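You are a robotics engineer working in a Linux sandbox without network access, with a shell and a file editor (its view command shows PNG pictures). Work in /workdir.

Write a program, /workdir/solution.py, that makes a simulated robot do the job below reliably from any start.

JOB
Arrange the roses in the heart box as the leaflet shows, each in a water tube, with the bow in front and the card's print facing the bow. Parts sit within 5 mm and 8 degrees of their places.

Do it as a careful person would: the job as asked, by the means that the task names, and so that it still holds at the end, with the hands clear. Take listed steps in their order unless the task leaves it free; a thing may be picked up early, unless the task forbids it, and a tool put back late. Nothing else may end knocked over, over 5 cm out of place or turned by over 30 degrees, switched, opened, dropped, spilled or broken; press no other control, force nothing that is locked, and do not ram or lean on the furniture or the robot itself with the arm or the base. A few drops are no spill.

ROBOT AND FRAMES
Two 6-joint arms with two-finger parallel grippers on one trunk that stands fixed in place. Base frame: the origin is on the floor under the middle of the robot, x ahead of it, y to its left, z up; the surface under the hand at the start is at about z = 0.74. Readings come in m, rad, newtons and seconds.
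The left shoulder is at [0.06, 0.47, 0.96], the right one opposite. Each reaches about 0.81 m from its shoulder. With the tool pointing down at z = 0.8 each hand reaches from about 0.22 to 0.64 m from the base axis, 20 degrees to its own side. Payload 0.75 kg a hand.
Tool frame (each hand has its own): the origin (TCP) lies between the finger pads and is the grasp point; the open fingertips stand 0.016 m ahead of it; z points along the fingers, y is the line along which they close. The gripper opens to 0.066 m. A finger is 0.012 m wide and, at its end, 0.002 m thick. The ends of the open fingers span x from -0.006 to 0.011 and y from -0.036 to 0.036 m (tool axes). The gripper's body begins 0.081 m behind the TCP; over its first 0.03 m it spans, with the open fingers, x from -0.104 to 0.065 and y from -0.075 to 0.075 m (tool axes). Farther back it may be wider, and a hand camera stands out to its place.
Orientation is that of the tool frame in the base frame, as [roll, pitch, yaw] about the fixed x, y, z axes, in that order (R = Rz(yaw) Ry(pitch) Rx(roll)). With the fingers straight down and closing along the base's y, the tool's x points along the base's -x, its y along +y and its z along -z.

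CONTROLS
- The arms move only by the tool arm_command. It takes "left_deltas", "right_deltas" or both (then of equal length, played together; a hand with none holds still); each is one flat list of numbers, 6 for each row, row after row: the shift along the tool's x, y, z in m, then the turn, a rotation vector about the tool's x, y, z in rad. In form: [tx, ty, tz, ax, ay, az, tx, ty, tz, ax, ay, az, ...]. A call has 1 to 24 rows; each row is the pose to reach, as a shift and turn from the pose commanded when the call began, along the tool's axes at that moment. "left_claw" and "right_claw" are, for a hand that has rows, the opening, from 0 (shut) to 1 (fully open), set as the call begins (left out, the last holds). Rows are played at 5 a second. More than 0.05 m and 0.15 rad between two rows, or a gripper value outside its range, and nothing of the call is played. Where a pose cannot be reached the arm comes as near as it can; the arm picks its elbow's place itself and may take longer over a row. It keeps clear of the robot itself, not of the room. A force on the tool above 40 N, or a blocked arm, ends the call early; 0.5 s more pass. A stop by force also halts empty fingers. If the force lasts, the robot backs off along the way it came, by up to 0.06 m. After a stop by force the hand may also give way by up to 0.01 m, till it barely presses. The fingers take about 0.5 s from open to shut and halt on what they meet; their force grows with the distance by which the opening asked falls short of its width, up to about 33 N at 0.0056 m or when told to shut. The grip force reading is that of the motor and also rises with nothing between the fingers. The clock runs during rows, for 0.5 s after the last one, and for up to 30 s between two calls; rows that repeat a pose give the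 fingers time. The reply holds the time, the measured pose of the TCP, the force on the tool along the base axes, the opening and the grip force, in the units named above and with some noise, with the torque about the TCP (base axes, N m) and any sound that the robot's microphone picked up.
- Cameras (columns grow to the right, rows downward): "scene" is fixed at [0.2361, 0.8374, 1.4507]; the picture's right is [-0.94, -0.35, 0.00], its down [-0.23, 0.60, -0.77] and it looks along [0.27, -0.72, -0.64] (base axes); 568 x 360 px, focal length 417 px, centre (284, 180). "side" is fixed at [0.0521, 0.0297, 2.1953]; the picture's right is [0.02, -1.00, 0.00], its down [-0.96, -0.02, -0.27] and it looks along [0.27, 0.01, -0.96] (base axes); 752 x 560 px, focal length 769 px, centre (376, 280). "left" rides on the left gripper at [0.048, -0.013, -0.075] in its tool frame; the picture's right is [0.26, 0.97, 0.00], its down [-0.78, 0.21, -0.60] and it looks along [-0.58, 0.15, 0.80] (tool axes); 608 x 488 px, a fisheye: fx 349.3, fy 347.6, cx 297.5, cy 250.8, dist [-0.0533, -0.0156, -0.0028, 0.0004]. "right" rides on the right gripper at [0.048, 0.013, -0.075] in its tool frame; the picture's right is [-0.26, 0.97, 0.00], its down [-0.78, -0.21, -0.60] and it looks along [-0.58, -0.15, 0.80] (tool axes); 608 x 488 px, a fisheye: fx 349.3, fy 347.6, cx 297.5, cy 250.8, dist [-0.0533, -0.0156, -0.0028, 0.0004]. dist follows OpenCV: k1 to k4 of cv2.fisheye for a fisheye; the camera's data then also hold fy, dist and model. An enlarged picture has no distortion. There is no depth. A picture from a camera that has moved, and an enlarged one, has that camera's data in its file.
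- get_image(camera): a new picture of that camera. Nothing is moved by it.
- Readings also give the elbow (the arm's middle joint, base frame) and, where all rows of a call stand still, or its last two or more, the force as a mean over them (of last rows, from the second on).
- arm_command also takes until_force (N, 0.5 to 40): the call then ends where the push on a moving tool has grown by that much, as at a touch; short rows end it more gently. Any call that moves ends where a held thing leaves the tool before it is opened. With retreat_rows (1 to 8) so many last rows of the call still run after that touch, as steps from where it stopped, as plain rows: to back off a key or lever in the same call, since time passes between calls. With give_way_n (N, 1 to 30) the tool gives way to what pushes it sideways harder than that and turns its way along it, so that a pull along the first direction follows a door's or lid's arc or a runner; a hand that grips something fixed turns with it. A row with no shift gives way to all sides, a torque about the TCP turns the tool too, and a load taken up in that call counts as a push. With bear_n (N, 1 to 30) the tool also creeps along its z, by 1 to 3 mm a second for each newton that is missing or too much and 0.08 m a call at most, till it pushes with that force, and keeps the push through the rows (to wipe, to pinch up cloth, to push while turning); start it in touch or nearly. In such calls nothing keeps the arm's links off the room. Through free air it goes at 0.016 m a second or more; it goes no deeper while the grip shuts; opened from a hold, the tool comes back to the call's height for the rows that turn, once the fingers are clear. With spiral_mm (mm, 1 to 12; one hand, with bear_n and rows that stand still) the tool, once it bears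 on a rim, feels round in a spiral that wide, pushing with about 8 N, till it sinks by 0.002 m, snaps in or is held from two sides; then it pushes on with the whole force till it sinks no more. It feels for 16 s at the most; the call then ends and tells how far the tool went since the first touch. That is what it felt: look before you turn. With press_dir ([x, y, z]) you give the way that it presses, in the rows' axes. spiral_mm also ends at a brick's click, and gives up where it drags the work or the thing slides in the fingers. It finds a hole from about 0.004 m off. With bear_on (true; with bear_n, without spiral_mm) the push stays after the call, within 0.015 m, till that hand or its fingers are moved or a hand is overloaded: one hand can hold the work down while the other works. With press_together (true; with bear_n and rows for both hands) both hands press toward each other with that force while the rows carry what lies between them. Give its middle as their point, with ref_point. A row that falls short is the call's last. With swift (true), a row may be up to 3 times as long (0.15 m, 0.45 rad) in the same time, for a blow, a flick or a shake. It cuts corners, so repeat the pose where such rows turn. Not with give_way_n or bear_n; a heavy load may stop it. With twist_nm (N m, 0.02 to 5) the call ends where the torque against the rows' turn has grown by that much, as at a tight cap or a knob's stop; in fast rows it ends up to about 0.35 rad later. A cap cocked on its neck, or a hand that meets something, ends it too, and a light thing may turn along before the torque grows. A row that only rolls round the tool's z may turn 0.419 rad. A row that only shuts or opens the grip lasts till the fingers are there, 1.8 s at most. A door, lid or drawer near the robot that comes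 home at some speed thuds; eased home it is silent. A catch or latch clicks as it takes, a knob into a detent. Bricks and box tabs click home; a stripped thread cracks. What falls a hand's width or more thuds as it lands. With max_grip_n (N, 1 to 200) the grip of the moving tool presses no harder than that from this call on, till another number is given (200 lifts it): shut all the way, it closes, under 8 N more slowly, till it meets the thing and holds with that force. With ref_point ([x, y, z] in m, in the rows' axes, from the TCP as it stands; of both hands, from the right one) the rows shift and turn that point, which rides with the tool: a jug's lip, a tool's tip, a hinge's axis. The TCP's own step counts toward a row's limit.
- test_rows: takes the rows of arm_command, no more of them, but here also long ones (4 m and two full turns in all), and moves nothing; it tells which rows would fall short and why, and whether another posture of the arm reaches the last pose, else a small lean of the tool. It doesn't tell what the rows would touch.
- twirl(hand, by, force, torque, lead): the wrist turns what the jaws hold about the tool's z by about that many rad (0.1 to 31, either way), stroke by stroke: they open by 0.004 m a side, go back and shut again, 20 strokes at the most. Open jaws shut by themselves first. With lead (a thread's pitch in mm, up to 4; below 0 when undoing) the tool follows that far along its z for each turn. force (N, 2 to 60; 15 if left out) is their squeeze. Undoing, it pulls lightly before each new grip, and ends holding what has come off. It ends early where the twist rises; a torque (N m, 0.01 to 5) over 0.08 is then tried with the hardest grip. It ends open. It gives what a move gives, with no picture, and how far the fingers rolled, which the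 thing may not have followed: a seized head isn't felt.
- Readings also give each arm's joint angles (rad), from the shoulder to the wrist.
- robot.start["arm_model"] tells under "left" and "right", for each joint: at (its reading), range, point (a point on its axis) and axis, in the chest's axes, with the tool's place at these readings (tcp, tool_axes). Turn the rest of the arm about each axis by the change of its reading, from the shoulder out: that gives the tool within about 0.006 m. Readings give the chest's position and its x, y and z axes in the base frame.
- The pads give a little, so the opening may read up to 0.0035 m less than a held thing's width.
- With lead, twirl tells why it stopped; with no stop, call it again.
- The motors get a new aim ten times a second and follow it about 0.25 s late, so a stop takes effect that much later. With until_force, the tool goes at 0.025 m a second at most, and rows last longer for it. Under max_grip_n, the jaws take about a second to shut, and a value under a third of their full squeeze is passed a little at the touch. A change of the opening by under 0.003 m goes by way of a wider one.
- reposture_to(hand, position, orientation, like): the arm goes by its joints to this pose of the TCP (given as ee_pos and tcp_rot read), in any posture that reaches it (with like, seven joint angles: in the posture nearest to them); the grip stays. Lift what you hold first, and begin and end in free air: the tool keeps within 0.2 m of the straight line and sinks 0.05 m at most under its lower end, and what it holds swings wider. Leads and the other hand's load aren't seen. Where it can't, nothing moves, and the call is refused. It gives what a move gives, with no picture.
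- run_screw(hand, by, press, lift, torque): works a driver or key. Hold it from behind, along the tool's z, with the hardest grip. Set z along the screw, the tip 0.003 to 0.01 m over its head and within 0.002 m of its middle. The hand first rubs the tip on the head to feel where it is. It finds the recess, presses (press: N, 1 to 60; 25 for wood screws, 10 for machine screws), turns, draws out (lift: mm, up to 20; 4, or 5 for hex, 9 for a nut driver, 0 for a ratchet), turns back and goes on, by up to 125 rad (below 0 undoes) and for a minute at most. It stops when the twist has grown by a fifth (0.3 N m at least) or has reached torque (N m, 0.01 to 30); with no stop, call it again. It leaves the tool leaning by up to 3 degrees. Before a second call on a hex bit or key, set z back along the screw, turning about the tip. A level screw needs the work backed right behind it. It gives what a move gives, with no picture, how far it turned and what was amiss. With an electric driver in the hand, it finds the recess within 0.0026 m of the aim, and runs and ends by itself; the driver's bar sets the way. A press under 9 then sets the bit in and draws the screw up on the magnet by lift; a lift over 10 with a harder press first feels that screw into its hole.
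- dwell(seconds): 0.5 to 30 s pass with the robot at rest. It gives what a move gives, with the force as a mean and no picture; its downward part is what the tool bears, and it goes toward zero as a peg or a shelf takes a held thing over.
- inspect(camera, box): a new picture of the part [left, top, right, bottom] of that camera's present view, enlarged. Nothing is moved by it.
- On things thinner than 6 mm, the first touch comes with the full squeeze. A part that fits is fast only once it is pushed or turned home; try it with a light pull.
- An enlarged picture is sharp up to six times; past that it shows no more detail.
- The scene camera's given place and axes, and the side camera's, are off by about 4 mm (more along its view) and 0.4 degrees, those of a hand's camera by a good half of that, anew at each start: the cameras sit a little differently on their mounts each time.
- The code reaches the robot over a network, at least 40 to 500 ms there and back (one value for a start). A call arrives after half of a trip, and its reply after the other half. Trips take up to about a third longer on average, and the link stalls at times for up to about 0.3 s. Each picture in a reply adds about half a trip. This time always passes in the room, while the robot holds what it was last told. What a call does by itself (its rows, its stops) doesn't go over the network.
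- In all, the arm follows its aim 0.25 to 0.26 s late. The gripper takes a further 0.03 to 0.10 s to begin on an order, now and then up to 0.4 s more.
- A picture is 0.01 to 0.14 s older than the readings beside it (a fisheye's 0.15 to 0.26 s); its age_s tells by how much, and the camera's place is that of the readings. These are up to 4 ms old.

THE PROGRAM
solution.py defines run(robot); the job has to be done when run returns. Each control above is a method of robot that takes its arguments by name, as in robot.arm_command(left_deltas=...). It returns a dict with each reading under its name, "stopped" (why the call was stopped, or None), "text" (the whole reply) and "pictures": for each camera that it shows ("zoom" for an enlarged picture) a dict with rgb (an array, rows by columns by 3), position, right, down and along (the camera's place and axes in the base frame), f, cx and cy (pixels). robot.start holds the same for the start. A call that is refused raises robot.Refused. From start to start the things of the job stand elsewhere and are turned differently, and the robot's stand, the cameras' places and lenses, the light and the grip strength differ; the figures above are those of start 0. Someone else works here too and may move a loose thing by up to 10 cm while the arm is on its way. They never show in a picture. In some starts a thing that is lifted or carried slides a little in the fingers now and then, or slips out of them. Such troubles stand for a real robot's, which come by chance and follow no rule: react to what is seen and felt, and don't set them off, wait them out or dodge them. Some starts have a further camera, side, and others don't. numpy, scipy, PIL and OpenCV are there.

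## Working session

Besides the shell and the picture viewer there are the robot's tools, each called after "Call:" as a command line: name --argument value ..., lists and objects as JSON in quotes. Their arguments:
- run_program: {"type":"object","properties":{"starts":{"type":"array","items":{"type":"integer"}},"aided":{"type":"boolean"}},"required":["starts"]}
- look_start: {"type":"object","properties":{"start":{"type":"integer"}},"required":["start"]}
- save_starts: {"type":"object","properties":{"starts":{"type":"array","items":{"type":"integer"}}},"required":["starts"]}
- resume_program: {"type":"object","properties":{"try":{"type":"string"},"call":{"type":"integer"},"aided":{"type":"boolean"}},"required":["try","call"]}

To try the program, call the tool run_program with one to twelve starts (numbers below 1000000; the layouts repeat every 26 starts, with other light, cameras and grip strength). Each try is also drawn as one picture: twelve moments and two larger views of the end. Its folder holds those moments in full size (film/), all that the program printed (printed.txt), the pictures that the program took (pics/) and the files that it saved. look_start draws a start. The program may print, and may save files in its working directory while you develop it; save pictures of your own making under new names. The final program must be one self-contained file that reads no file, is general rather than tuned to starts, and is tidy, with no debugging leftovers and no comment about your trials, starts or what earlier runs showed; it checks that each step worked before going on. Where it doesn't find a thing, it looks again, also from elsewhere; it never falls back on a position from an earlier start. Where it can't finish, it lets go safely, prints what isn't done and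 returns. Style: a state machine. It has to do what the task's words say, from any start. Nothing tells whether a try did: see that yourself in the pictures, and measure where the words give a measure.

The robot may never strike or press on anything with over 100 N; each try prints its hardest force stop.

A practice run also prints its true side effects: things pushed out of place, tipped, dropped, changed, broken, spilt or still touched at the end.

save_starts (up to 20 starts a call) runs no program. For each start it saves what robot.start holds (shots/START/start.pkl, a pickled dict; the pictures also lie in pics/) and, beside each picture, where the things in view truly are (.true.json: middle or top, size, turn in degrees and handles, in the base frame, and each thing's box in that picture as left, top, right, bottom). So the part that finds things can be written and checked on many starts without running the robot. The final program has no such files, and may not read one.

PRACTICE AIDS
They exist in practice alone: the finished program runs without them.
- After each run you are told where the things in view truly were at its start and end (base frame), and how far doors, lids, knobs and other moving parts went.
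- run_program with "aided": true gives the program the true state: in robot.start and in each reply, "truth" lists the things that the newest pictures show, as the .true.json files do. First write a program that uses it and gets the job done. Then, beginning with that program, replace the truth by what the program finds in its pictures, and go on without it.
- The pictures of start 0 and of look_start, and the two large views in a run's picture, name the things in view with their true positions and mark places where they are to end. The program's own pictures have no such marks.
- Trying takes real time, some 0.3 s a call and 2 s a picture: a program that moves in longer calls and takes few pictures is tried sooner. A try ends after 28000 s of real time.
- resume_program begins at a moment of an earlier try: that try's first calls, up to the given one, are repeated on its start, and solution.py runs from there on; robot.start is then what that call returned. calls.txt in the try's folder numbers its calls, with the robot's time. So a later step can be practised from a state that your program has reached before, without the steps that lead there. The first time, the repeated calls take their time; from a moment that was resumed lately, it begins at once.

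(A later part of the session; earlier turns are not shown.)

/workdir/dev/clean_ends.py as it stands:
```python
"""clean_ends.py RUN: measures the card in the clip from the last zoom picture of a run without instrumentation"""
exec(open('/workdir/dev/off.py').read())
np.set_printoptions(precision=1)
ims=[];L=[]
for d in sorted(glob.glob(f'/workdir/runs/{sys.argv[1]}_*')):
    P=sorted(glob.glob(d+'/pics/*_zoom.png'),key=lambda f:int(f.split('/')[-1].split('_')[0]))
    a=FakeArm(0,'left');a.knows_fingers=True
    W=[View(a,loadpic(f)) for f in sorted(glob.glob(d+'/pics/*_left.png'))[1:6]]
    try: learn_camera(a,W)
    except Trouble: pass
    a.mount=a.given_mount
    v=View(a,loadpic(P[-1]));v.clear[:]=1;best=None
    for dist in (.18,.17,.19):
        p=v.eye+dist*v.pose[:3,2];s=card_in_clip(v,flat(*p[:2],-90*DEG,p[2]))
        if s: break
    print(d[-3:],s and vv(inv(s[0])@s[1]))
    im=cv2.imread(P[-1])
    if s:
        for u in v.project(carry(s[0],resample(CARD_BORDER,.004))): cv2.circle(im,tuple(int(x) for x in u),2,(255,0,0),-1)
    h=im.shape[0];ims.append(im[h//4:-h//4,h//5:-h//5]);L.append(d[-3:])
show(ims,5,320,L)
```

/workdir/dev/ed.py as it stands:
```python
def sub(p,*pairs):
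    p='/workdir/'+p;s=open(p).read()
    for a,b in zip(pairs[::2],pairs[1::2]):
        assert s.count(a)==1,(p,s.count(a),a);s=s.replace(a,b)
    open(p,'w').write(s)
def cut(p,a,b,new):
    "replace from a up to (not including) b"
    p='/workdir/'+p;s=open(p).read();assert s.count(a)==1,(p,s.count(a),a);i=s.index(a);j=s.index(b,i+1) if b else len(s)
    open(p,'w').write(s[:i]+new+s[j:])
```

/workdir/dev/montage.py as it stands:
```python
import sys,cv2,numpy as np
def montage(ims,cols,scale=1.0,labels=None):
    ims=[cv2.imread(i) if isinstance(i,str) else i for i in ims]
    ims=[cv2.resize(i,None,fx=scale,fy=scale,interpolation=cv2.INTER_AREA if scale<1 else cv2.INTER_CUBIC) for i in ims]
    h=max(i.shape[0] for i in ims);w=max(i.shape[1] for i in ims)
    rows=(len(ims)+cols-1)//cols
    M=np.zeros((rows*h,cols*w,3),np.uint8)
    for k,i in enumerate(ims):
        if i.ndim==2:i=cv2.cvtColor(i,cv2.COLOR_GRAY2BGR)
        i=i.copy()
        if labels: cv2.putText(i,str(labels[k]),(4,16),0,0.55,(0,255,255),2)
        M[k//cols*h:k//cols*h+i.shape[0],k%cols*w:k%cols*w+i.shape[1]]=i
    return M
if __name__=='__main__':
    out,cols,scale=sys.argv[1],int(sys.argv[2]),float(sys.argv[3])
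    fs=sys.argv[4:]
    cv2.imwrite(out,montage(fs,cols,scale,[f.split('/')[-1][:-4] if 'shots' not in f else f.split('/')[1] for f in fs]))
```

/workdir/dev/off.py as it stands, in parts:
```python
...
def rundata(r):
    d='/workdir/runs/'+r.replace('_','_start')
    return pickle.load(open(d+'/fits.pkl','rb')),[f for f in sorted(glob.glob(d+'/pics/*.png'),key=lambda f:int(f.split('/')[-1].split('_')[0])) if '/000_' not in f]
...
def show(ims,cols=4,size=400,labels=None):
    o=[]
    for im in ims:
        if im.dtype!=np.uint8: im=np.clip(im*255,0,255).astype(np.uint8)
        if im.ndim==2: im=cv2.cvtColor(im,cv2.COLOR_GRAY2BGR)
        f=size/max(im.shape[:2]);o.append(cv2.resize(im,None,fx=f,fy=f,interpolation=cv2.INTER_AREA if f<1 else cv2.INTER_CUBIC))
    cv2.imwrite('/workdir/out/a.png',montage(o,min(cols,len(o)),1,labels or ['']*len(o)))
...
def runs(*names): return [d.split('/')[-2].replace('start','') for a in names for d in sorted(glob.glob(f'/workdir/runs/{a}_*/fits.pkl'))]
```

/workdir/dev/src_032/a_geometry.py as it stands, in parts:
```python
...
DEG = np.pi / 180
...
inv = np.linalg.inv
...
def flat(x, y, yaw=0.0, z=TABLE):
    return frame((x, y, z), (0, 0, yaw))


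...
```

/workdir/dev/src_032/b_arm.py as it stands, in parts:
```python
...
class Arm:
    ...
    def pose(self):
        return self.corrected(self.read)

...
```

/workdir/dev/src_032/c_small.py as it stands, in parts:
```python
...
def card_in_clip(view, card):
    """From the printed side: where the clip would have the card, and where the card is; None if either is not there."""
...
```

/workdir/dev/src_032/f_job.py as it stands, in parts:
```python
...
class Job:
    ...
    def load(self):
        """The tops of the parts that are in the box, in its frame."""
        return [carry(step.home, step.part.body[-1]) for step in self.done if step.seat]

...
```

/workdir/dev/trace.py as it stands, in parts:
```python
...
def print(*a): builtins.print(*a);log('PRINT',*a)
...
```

View /workdir/out/a.png

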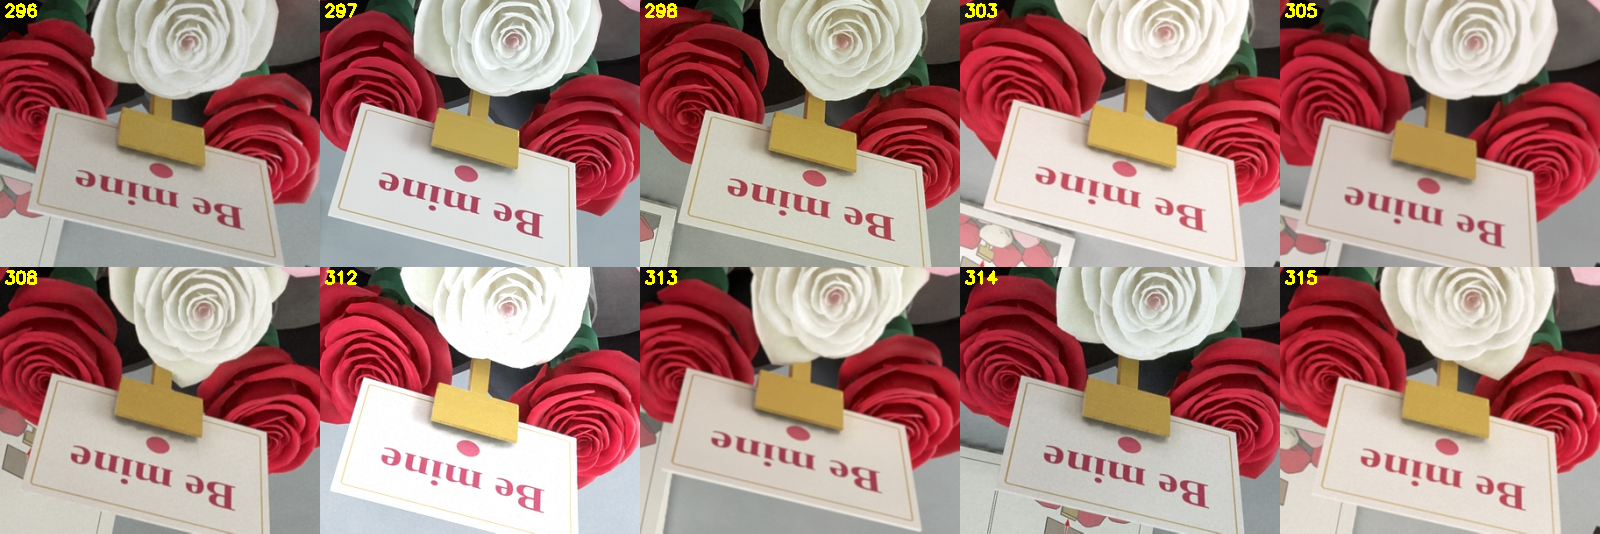

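```bash
cd /workdir; python3 - <<'E'
exec(open('/workdir/dev/ed.py').read())
sub('dev/clean_ends.py','ims=[];L=[]','''ims=[];L=[];REL=[]
for r in runs('031')[:5]:
    i=[i for i,F in enumerate(rundata(r)[0]) if F['who']=='card_in_clip'][-1];v,F=load(r,i);REL.append(inv(v.pose)@F['pose'])''',
'''    for dist in (.18,.17,.19):
        p=v.eye+dist*v.pose[:3,2];s=card_in_clip(v,flat(*p[:2],-90*DEG,p[2]))''','''    for rel in REL:
        s=card_in_clip(v,v.pose@rel)''')
E
python3 dev/clean_ends.py 032; for s in 297 303; do sed -n '58,84p' runs/032_start$s/calls.txt | awk '{printf "%s:%s:%s ",$1,$2,substr($4,1,4)}'; echo; ls runs/032_start$s/pics/*.png | xargs -n1 basename | sort -n | awk -F_ '$1>55 && $1<115' | tr '\n' ' '; echo; done
```

```text
296 [-0.9 -0.  -1.4  1.8 -1.  -0.4]
297 [ 2.1  0.   0.7 -3.   0.8  0.5]
298 [-1.6  0.  -0.1 -0.7 -0.6  0.3]
303 [ 1.4 -0.  -1.7  2.1 -0.3 -0.5]
305 [ 0.7 -0.   0.7 -3.3 -0.5 -0.1]
308 [-0.4 -0.   1.2 -3.7  0.6  0.1]
312 [ 1.3 -0.   0.7 -3.6  0.6 -0.1]
313 [-0.7  0.  -2.2  3.1 -0.5 -0.7]
314 [-1.9  0.   0.4 -1.9 -0.6 -1.1]
315 [-1.4  0.   1.  -3.4 -0.8 -1. ]
58:99.5:get_ 59:101.7:arm_ 60:102.0:get_ 61:104.6:arm_ 62:104.9:get_ 63:111.2:arm_ 64:112.3:arm_ 65:112.6:get_ 66:115.0:arm_ 67:117.2:arm_ 68:119.7:arm_ 69:121.1:arm_ 70:124.0:arm_ 71:125.0:repo 72:126.4:arm_ 73:127.4:repo 74:133.3:arm_ 75:134.3:arm_ 76:134.6:get_ 77:135.1:get_ 78:137.3:arm_ 79:137.6:get_ 80:140.2:arm_ 81:140.5:get_ 82:145.2:arm_ 83:145.5:get_ 84:147.9:arm_ 
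057_right.png 059_right.png 062_right.png 064_right.png 067_right.png 071_left.png 072_right.png 074_left.png 077_left.png 081_left.png 095_left.png 096_right.png 098_left.png 100_left.png 103_left.png 
58:98.3:get_ 59:100.4:arm_ 60:100.7:get_ 61:103.4:arm_ 62:103.7:get_ 63:109.0:arm_ 64:109.3:get_ 65:111.3:arm_ 66:113.9:arm_ 67:115.0:repo 68:116.3:arm_ 69:117.3:repo 70:121.6:arm_ 71:121.9:get_ 72:122.5:get_ 73:124.7:arm_ 74:125.0:get_ 75:127.8:arm_ 76:128.1:get_ 77:130.4:arm_ 78:130.7:get_ 79:136.2:arm_ 80:136.5:get_ 81:138.7:arm_ 82:140.9:arm_ 83:142.9:arm_ 84:145.1:arm_ 
056_right.png 059_right.png 061_right.png 064_right.png 066_right.png 071_left.png 072_right.png 074_left.png 077_left.png 080_left.png 089_left.png 090_right.png 092_left.png 094_left.png 097_left.png 100_left.png 107_right.png 108_left.png 
```

```bash
cd /workdir; python3 - <<'E'
exec(open('/workdir/dev/off.py').read())
N=[(297,n) for n in('077','081','100','103')]+[(303,n) for n in('077','080','094','097')]
show([cv2.imread(f'runs/032_start{s}/pics/{n}_left.png') for s,n in N],4,380,[f'{s} {n}' for s,n in N])
E
```

```text
(no output)
```

View /workdir/out/a.png

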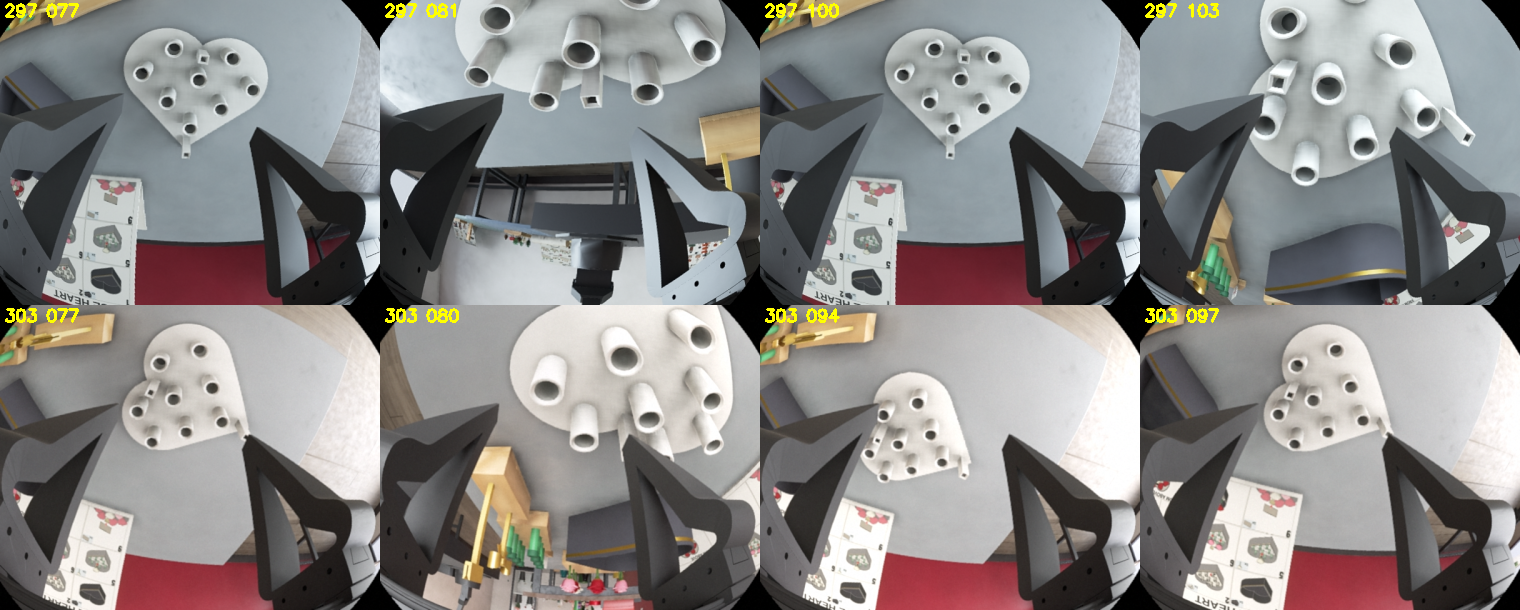

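```bash
cd /workdir; cat > solution.py <<'E'
def run(robot):
    print(robot.start.get("stopped"))
    print(robot.start.get("text", "")[:700])
E
```

```text
(no output)
```

Call:
resume_program --try "032_start297" --call 68

```text
start 297: the program ran to its end; ended at 120 s after 0 calls; force stops 0; side effects: none; picture: runs/033_start297/film.png
truly, at the start (base frame, m): heart box middle [0.608, 0.071, 0.783], turned -89.0 degrees; tube insert middle [0.576, 0.368, 0.765], turned 85.0 degrees; capped water tube middle [0.361, 0.1, 0.785], turned -91.0 degrees; short red rose middle [0.6, -0.239, 0.81], turned -81.0 degrees; capped water tube middle [0.36, 0.052, 0.785], turned -91.0 degrees; short pink rose middle [0.508, -0.174, 0.81], turned -34.0 degrees; capped water tube middle [0.359, 0.004, 0.785], turned -91.0 degrees; short pink rose middle [0.678, -0.227, 0.81], turned 13.0 degrees; capped water tube middle [0.358, -0.044, 0.785], turned -91.0 degrees; short white rose middle [0.534, -0.33, 0.81], turned 60.0 degrees; capped water tube middle [0.409, 0.099, 0.785], turned -91.0 degrees; short red rose middle [0.613, -0.318, 0.81], turned 107.0 degrees; capped water tube middle [0.408, 0.051, 0.785], turned -91.0 degrees; short red rose middle [0.522, -0.251, 0.81], turned 154.0 degrees; capped water tube middle [0.407, 0.003, 0.785], turned -91.0 degrees; short red rose middle [0.692, -0.306, 0.81], turned -159.0 degrees
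truly, at the end (base frame, m): heart box middle [0.608, 0.071, 0.783], turned -89.0 degrees; tube insert middle [0.573, 0.371, 0.765], turned 87.0 degrees; capped water tube middle [0.361, 0.1, 0.785], turned -91.0 degrees; short red rose middle [0.6, -0.239, 0.81], turned -81.0 degrees; capped water tube middle [0.36, 0.052, 0.785], turned -91.0 degrees; short pink rose middle [0.508, -0.174, 0.81], turned -34.0 degrees; capped water tube middle [0.359, 0.004, 0.785], turned -91.0 degrees; short pink rose middle [0.678, -0.227, 0.81], turned 13.0 degrees; capped water tube middle [0.358, -0.044, 0.785], turned -91.0 degrees; short white rose middle [0.534, -0.33, 0.81], turned 60.0 degrees; capped water tube middle [0.409, 0.099, 0.785], turned -91.0 degrees; short red rose middle [0.613, -0.318, 0.81], turned 107.0 degrees; capped water tube middle [0.408, 0.051, 0.785], turned -91.0 degrees; short red rose middle [0.522, -0.251, 0.81], turned 154.0 degrees; capped water tube middle [0.407, 0.003, 0.785], turned -91.0 degrees; short red rose middle [0.692, -0.306, 0.81], turned -159.0 degrees
stopped in row 6 (left hand): the held thing left the tool; the commanded pose is now the measured one
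time: 119.7
left_ee_pos: [0.5344, 0.3725, 0.8324]
left_tcp_rot: [3.005, 0.466, -0.696]
left_contact_force: [-0.9, -0.2, 0.0]
left_ft_torque: [-0.02, -0.1, -0.06]
left_finger_gap: 0.0
left_finger_force: 25.9
left_joint angles: [0.234, 0.986, 0.0, 0.81, -0.08, 1.824, 2.71]
left_elbow: [0.335, 0.4039, 1.0759]
right_ee_pos: [0.3827, -0.3821, 1.0671]
right_tcp_rot: [3.14, 0.848, -1.93]
right_contact_force: [-0.5, 1.3, -0.6]
right_ft_torque: [-0.07, -0.06, -0.04]
right_finger_gap: 0.0659
right_finger_force: 0.0
right_joint angles: [-0.192, -0.251, 0.0, 2.044, 0.874, 1.302, -1.632]
right_elbow: [0.0431, -0.4671, 1.2652]
left joints allow a turn about the tool's z of: [5.76, -0.349]
chest position:
```

```bash
cd /workdir; cp dev/solution_032.py solution.py; md5sum solution.py; cat runs/033_start297/printed.txt
```

```text
ddae0dac799f2de94f0bba179a8ea0d2  solution.py
stopped in row 6 (left hand): the held thing left the tool; the commanded pose is now the measured one
time: 119.7
left_ee_pos: [0.5344, 0.3725, 0.8324]
left_tcp_rot: [3.005, 0.466, -0.696]
left_contact_force: [-0.9, -0.2, 0.0]
left_ft_torque: [-0.02, -0.1, -0.06]
left_finger_gap: 0.0
left_finger_force: 25.9
left_joint angles: [0.234, 0.986, 0.0, 0.81, -0.08, 1.824, 2.71]
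left_elbow: [0.335, 0.4039, 1.0759]
right_ee_pos: [0.3827, -0.3821, 1.0671]
right_tcp_rot: [3.14, 0.848, -1.93]
right_contact_force: [-0.5, 1.3, -0.6]
right_ft_torque: [-0.07, -0.06, -0.04]
right_finger_gap: 0.0659
right_finger_force: 0.0
right_joint angles: [-0.192, -0.251, 0.0, 2.044, 0.874, 1.302, -1.632]
right_elbow: [0.0431, -0.4671, 1.2652]
left joints allow a turn about the tool's z of: [5.76, -0.349]
chest position: 
```

```bash
cd /workdir; cat > dev/clean_bow.py <<'E'
exec(open('/workdir/dev/off.py').read())
A=[];B=[];L=[]
for d in sorted(glob.glob(f'/workdir/runs/{sys.argv[1]}_*')):
    P=sorted(glob.glob(d+'/pics/*.png'),key=lambda f:int(f.split('/')[-1].split('_')[0]))
    k=[f.split('_')[-1][0] for f in P];s=''.join(k)
    i=s[:-1].rindex('l');j=s.index('zzz',i);j=s.index('r',j)-1
    A.append(cv2.imread(P[j]));B.append(cv2.imread(P[-1])[0:220,150:460]);L.append(d[-3:]);print(d[-3:],s[i:],len(s))
show(A+B,5,290,L+L)
E
python3 dev/clean_bow.py 032
```

```text
296 lzrzzzrzzrzzzzzrl 183
297 lzrzzzrzzrzzzrl 191
298 lzrzzzrzzrzzzl 181
303 lzrzzzrzzrzzzzzl 189
305 lzrzzzrzzrzzzzzl 181
308 lzrzzzrzzrzzzl 179
312 lzrzzzrzzrzzzl 180
313 lzrzzzrzzrzzzl 179
314 lzrzzzrzzrzzzl 179
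315 lzrzzzrzzrzzzl 179
```

View /workdir/out/a.png

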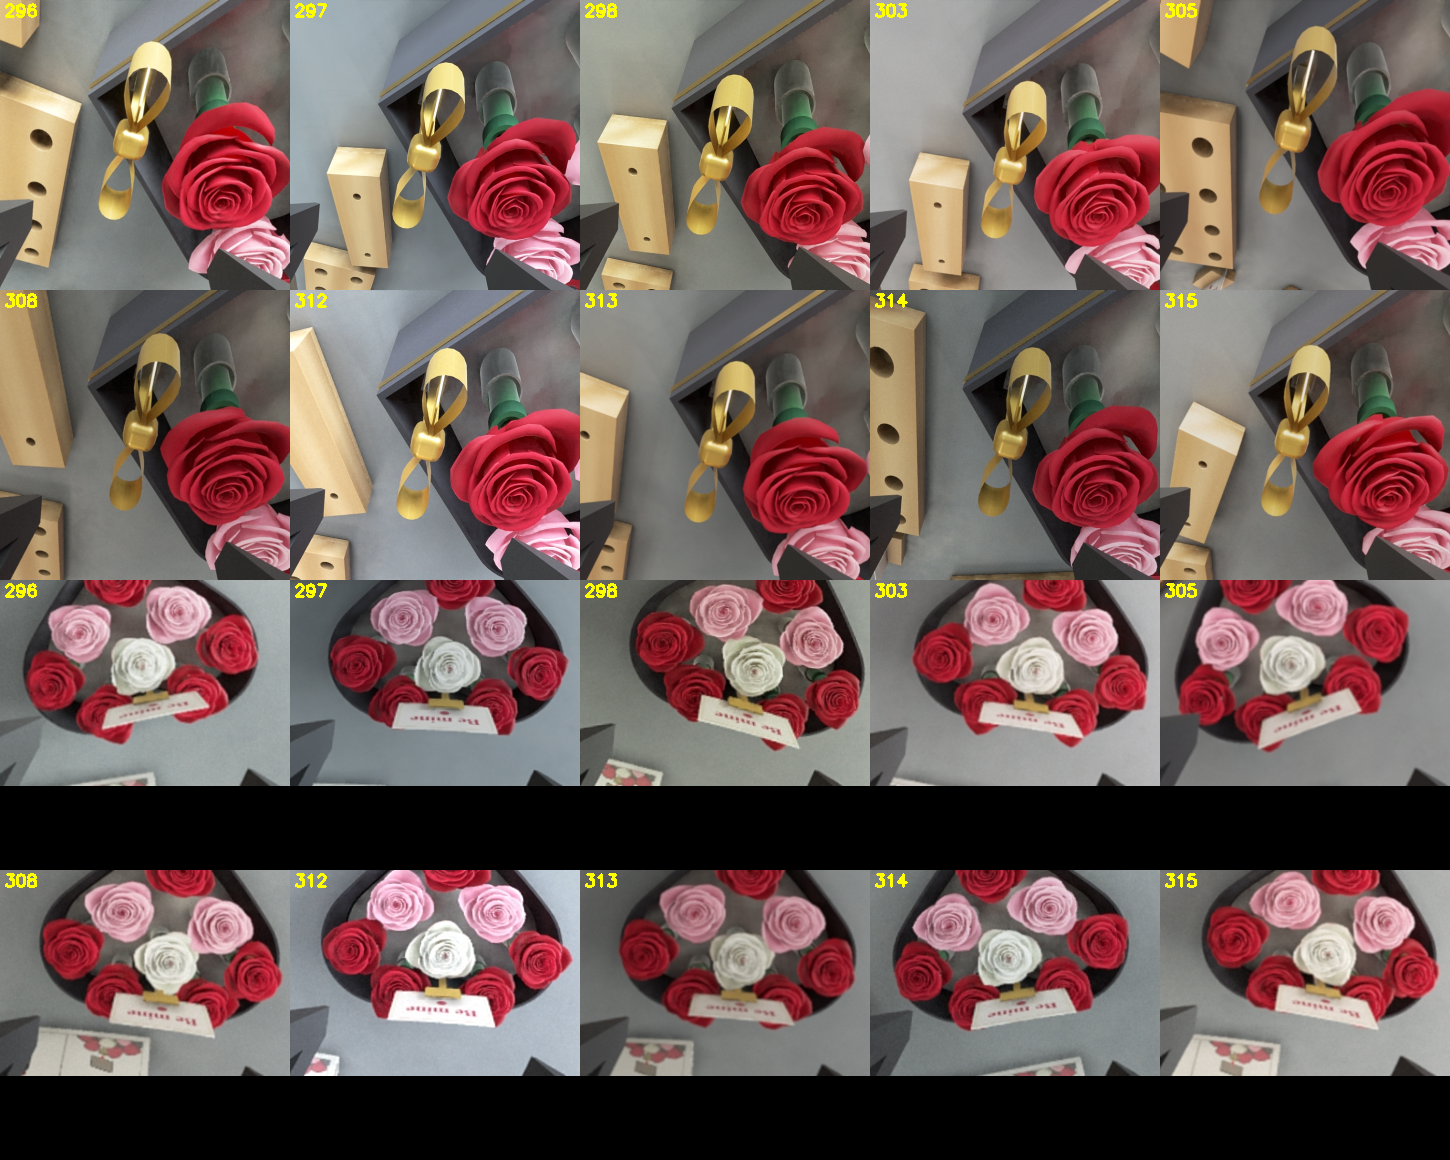

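```bash
cd /workdir; cmp solution.py runs/032_start296/solution.py && echo "solution.py is the file of the last ten tries"; python3 -m py_compile solution.py && echo compiles
```

```text
solution.py is the file of the last ten tries
compiles
```

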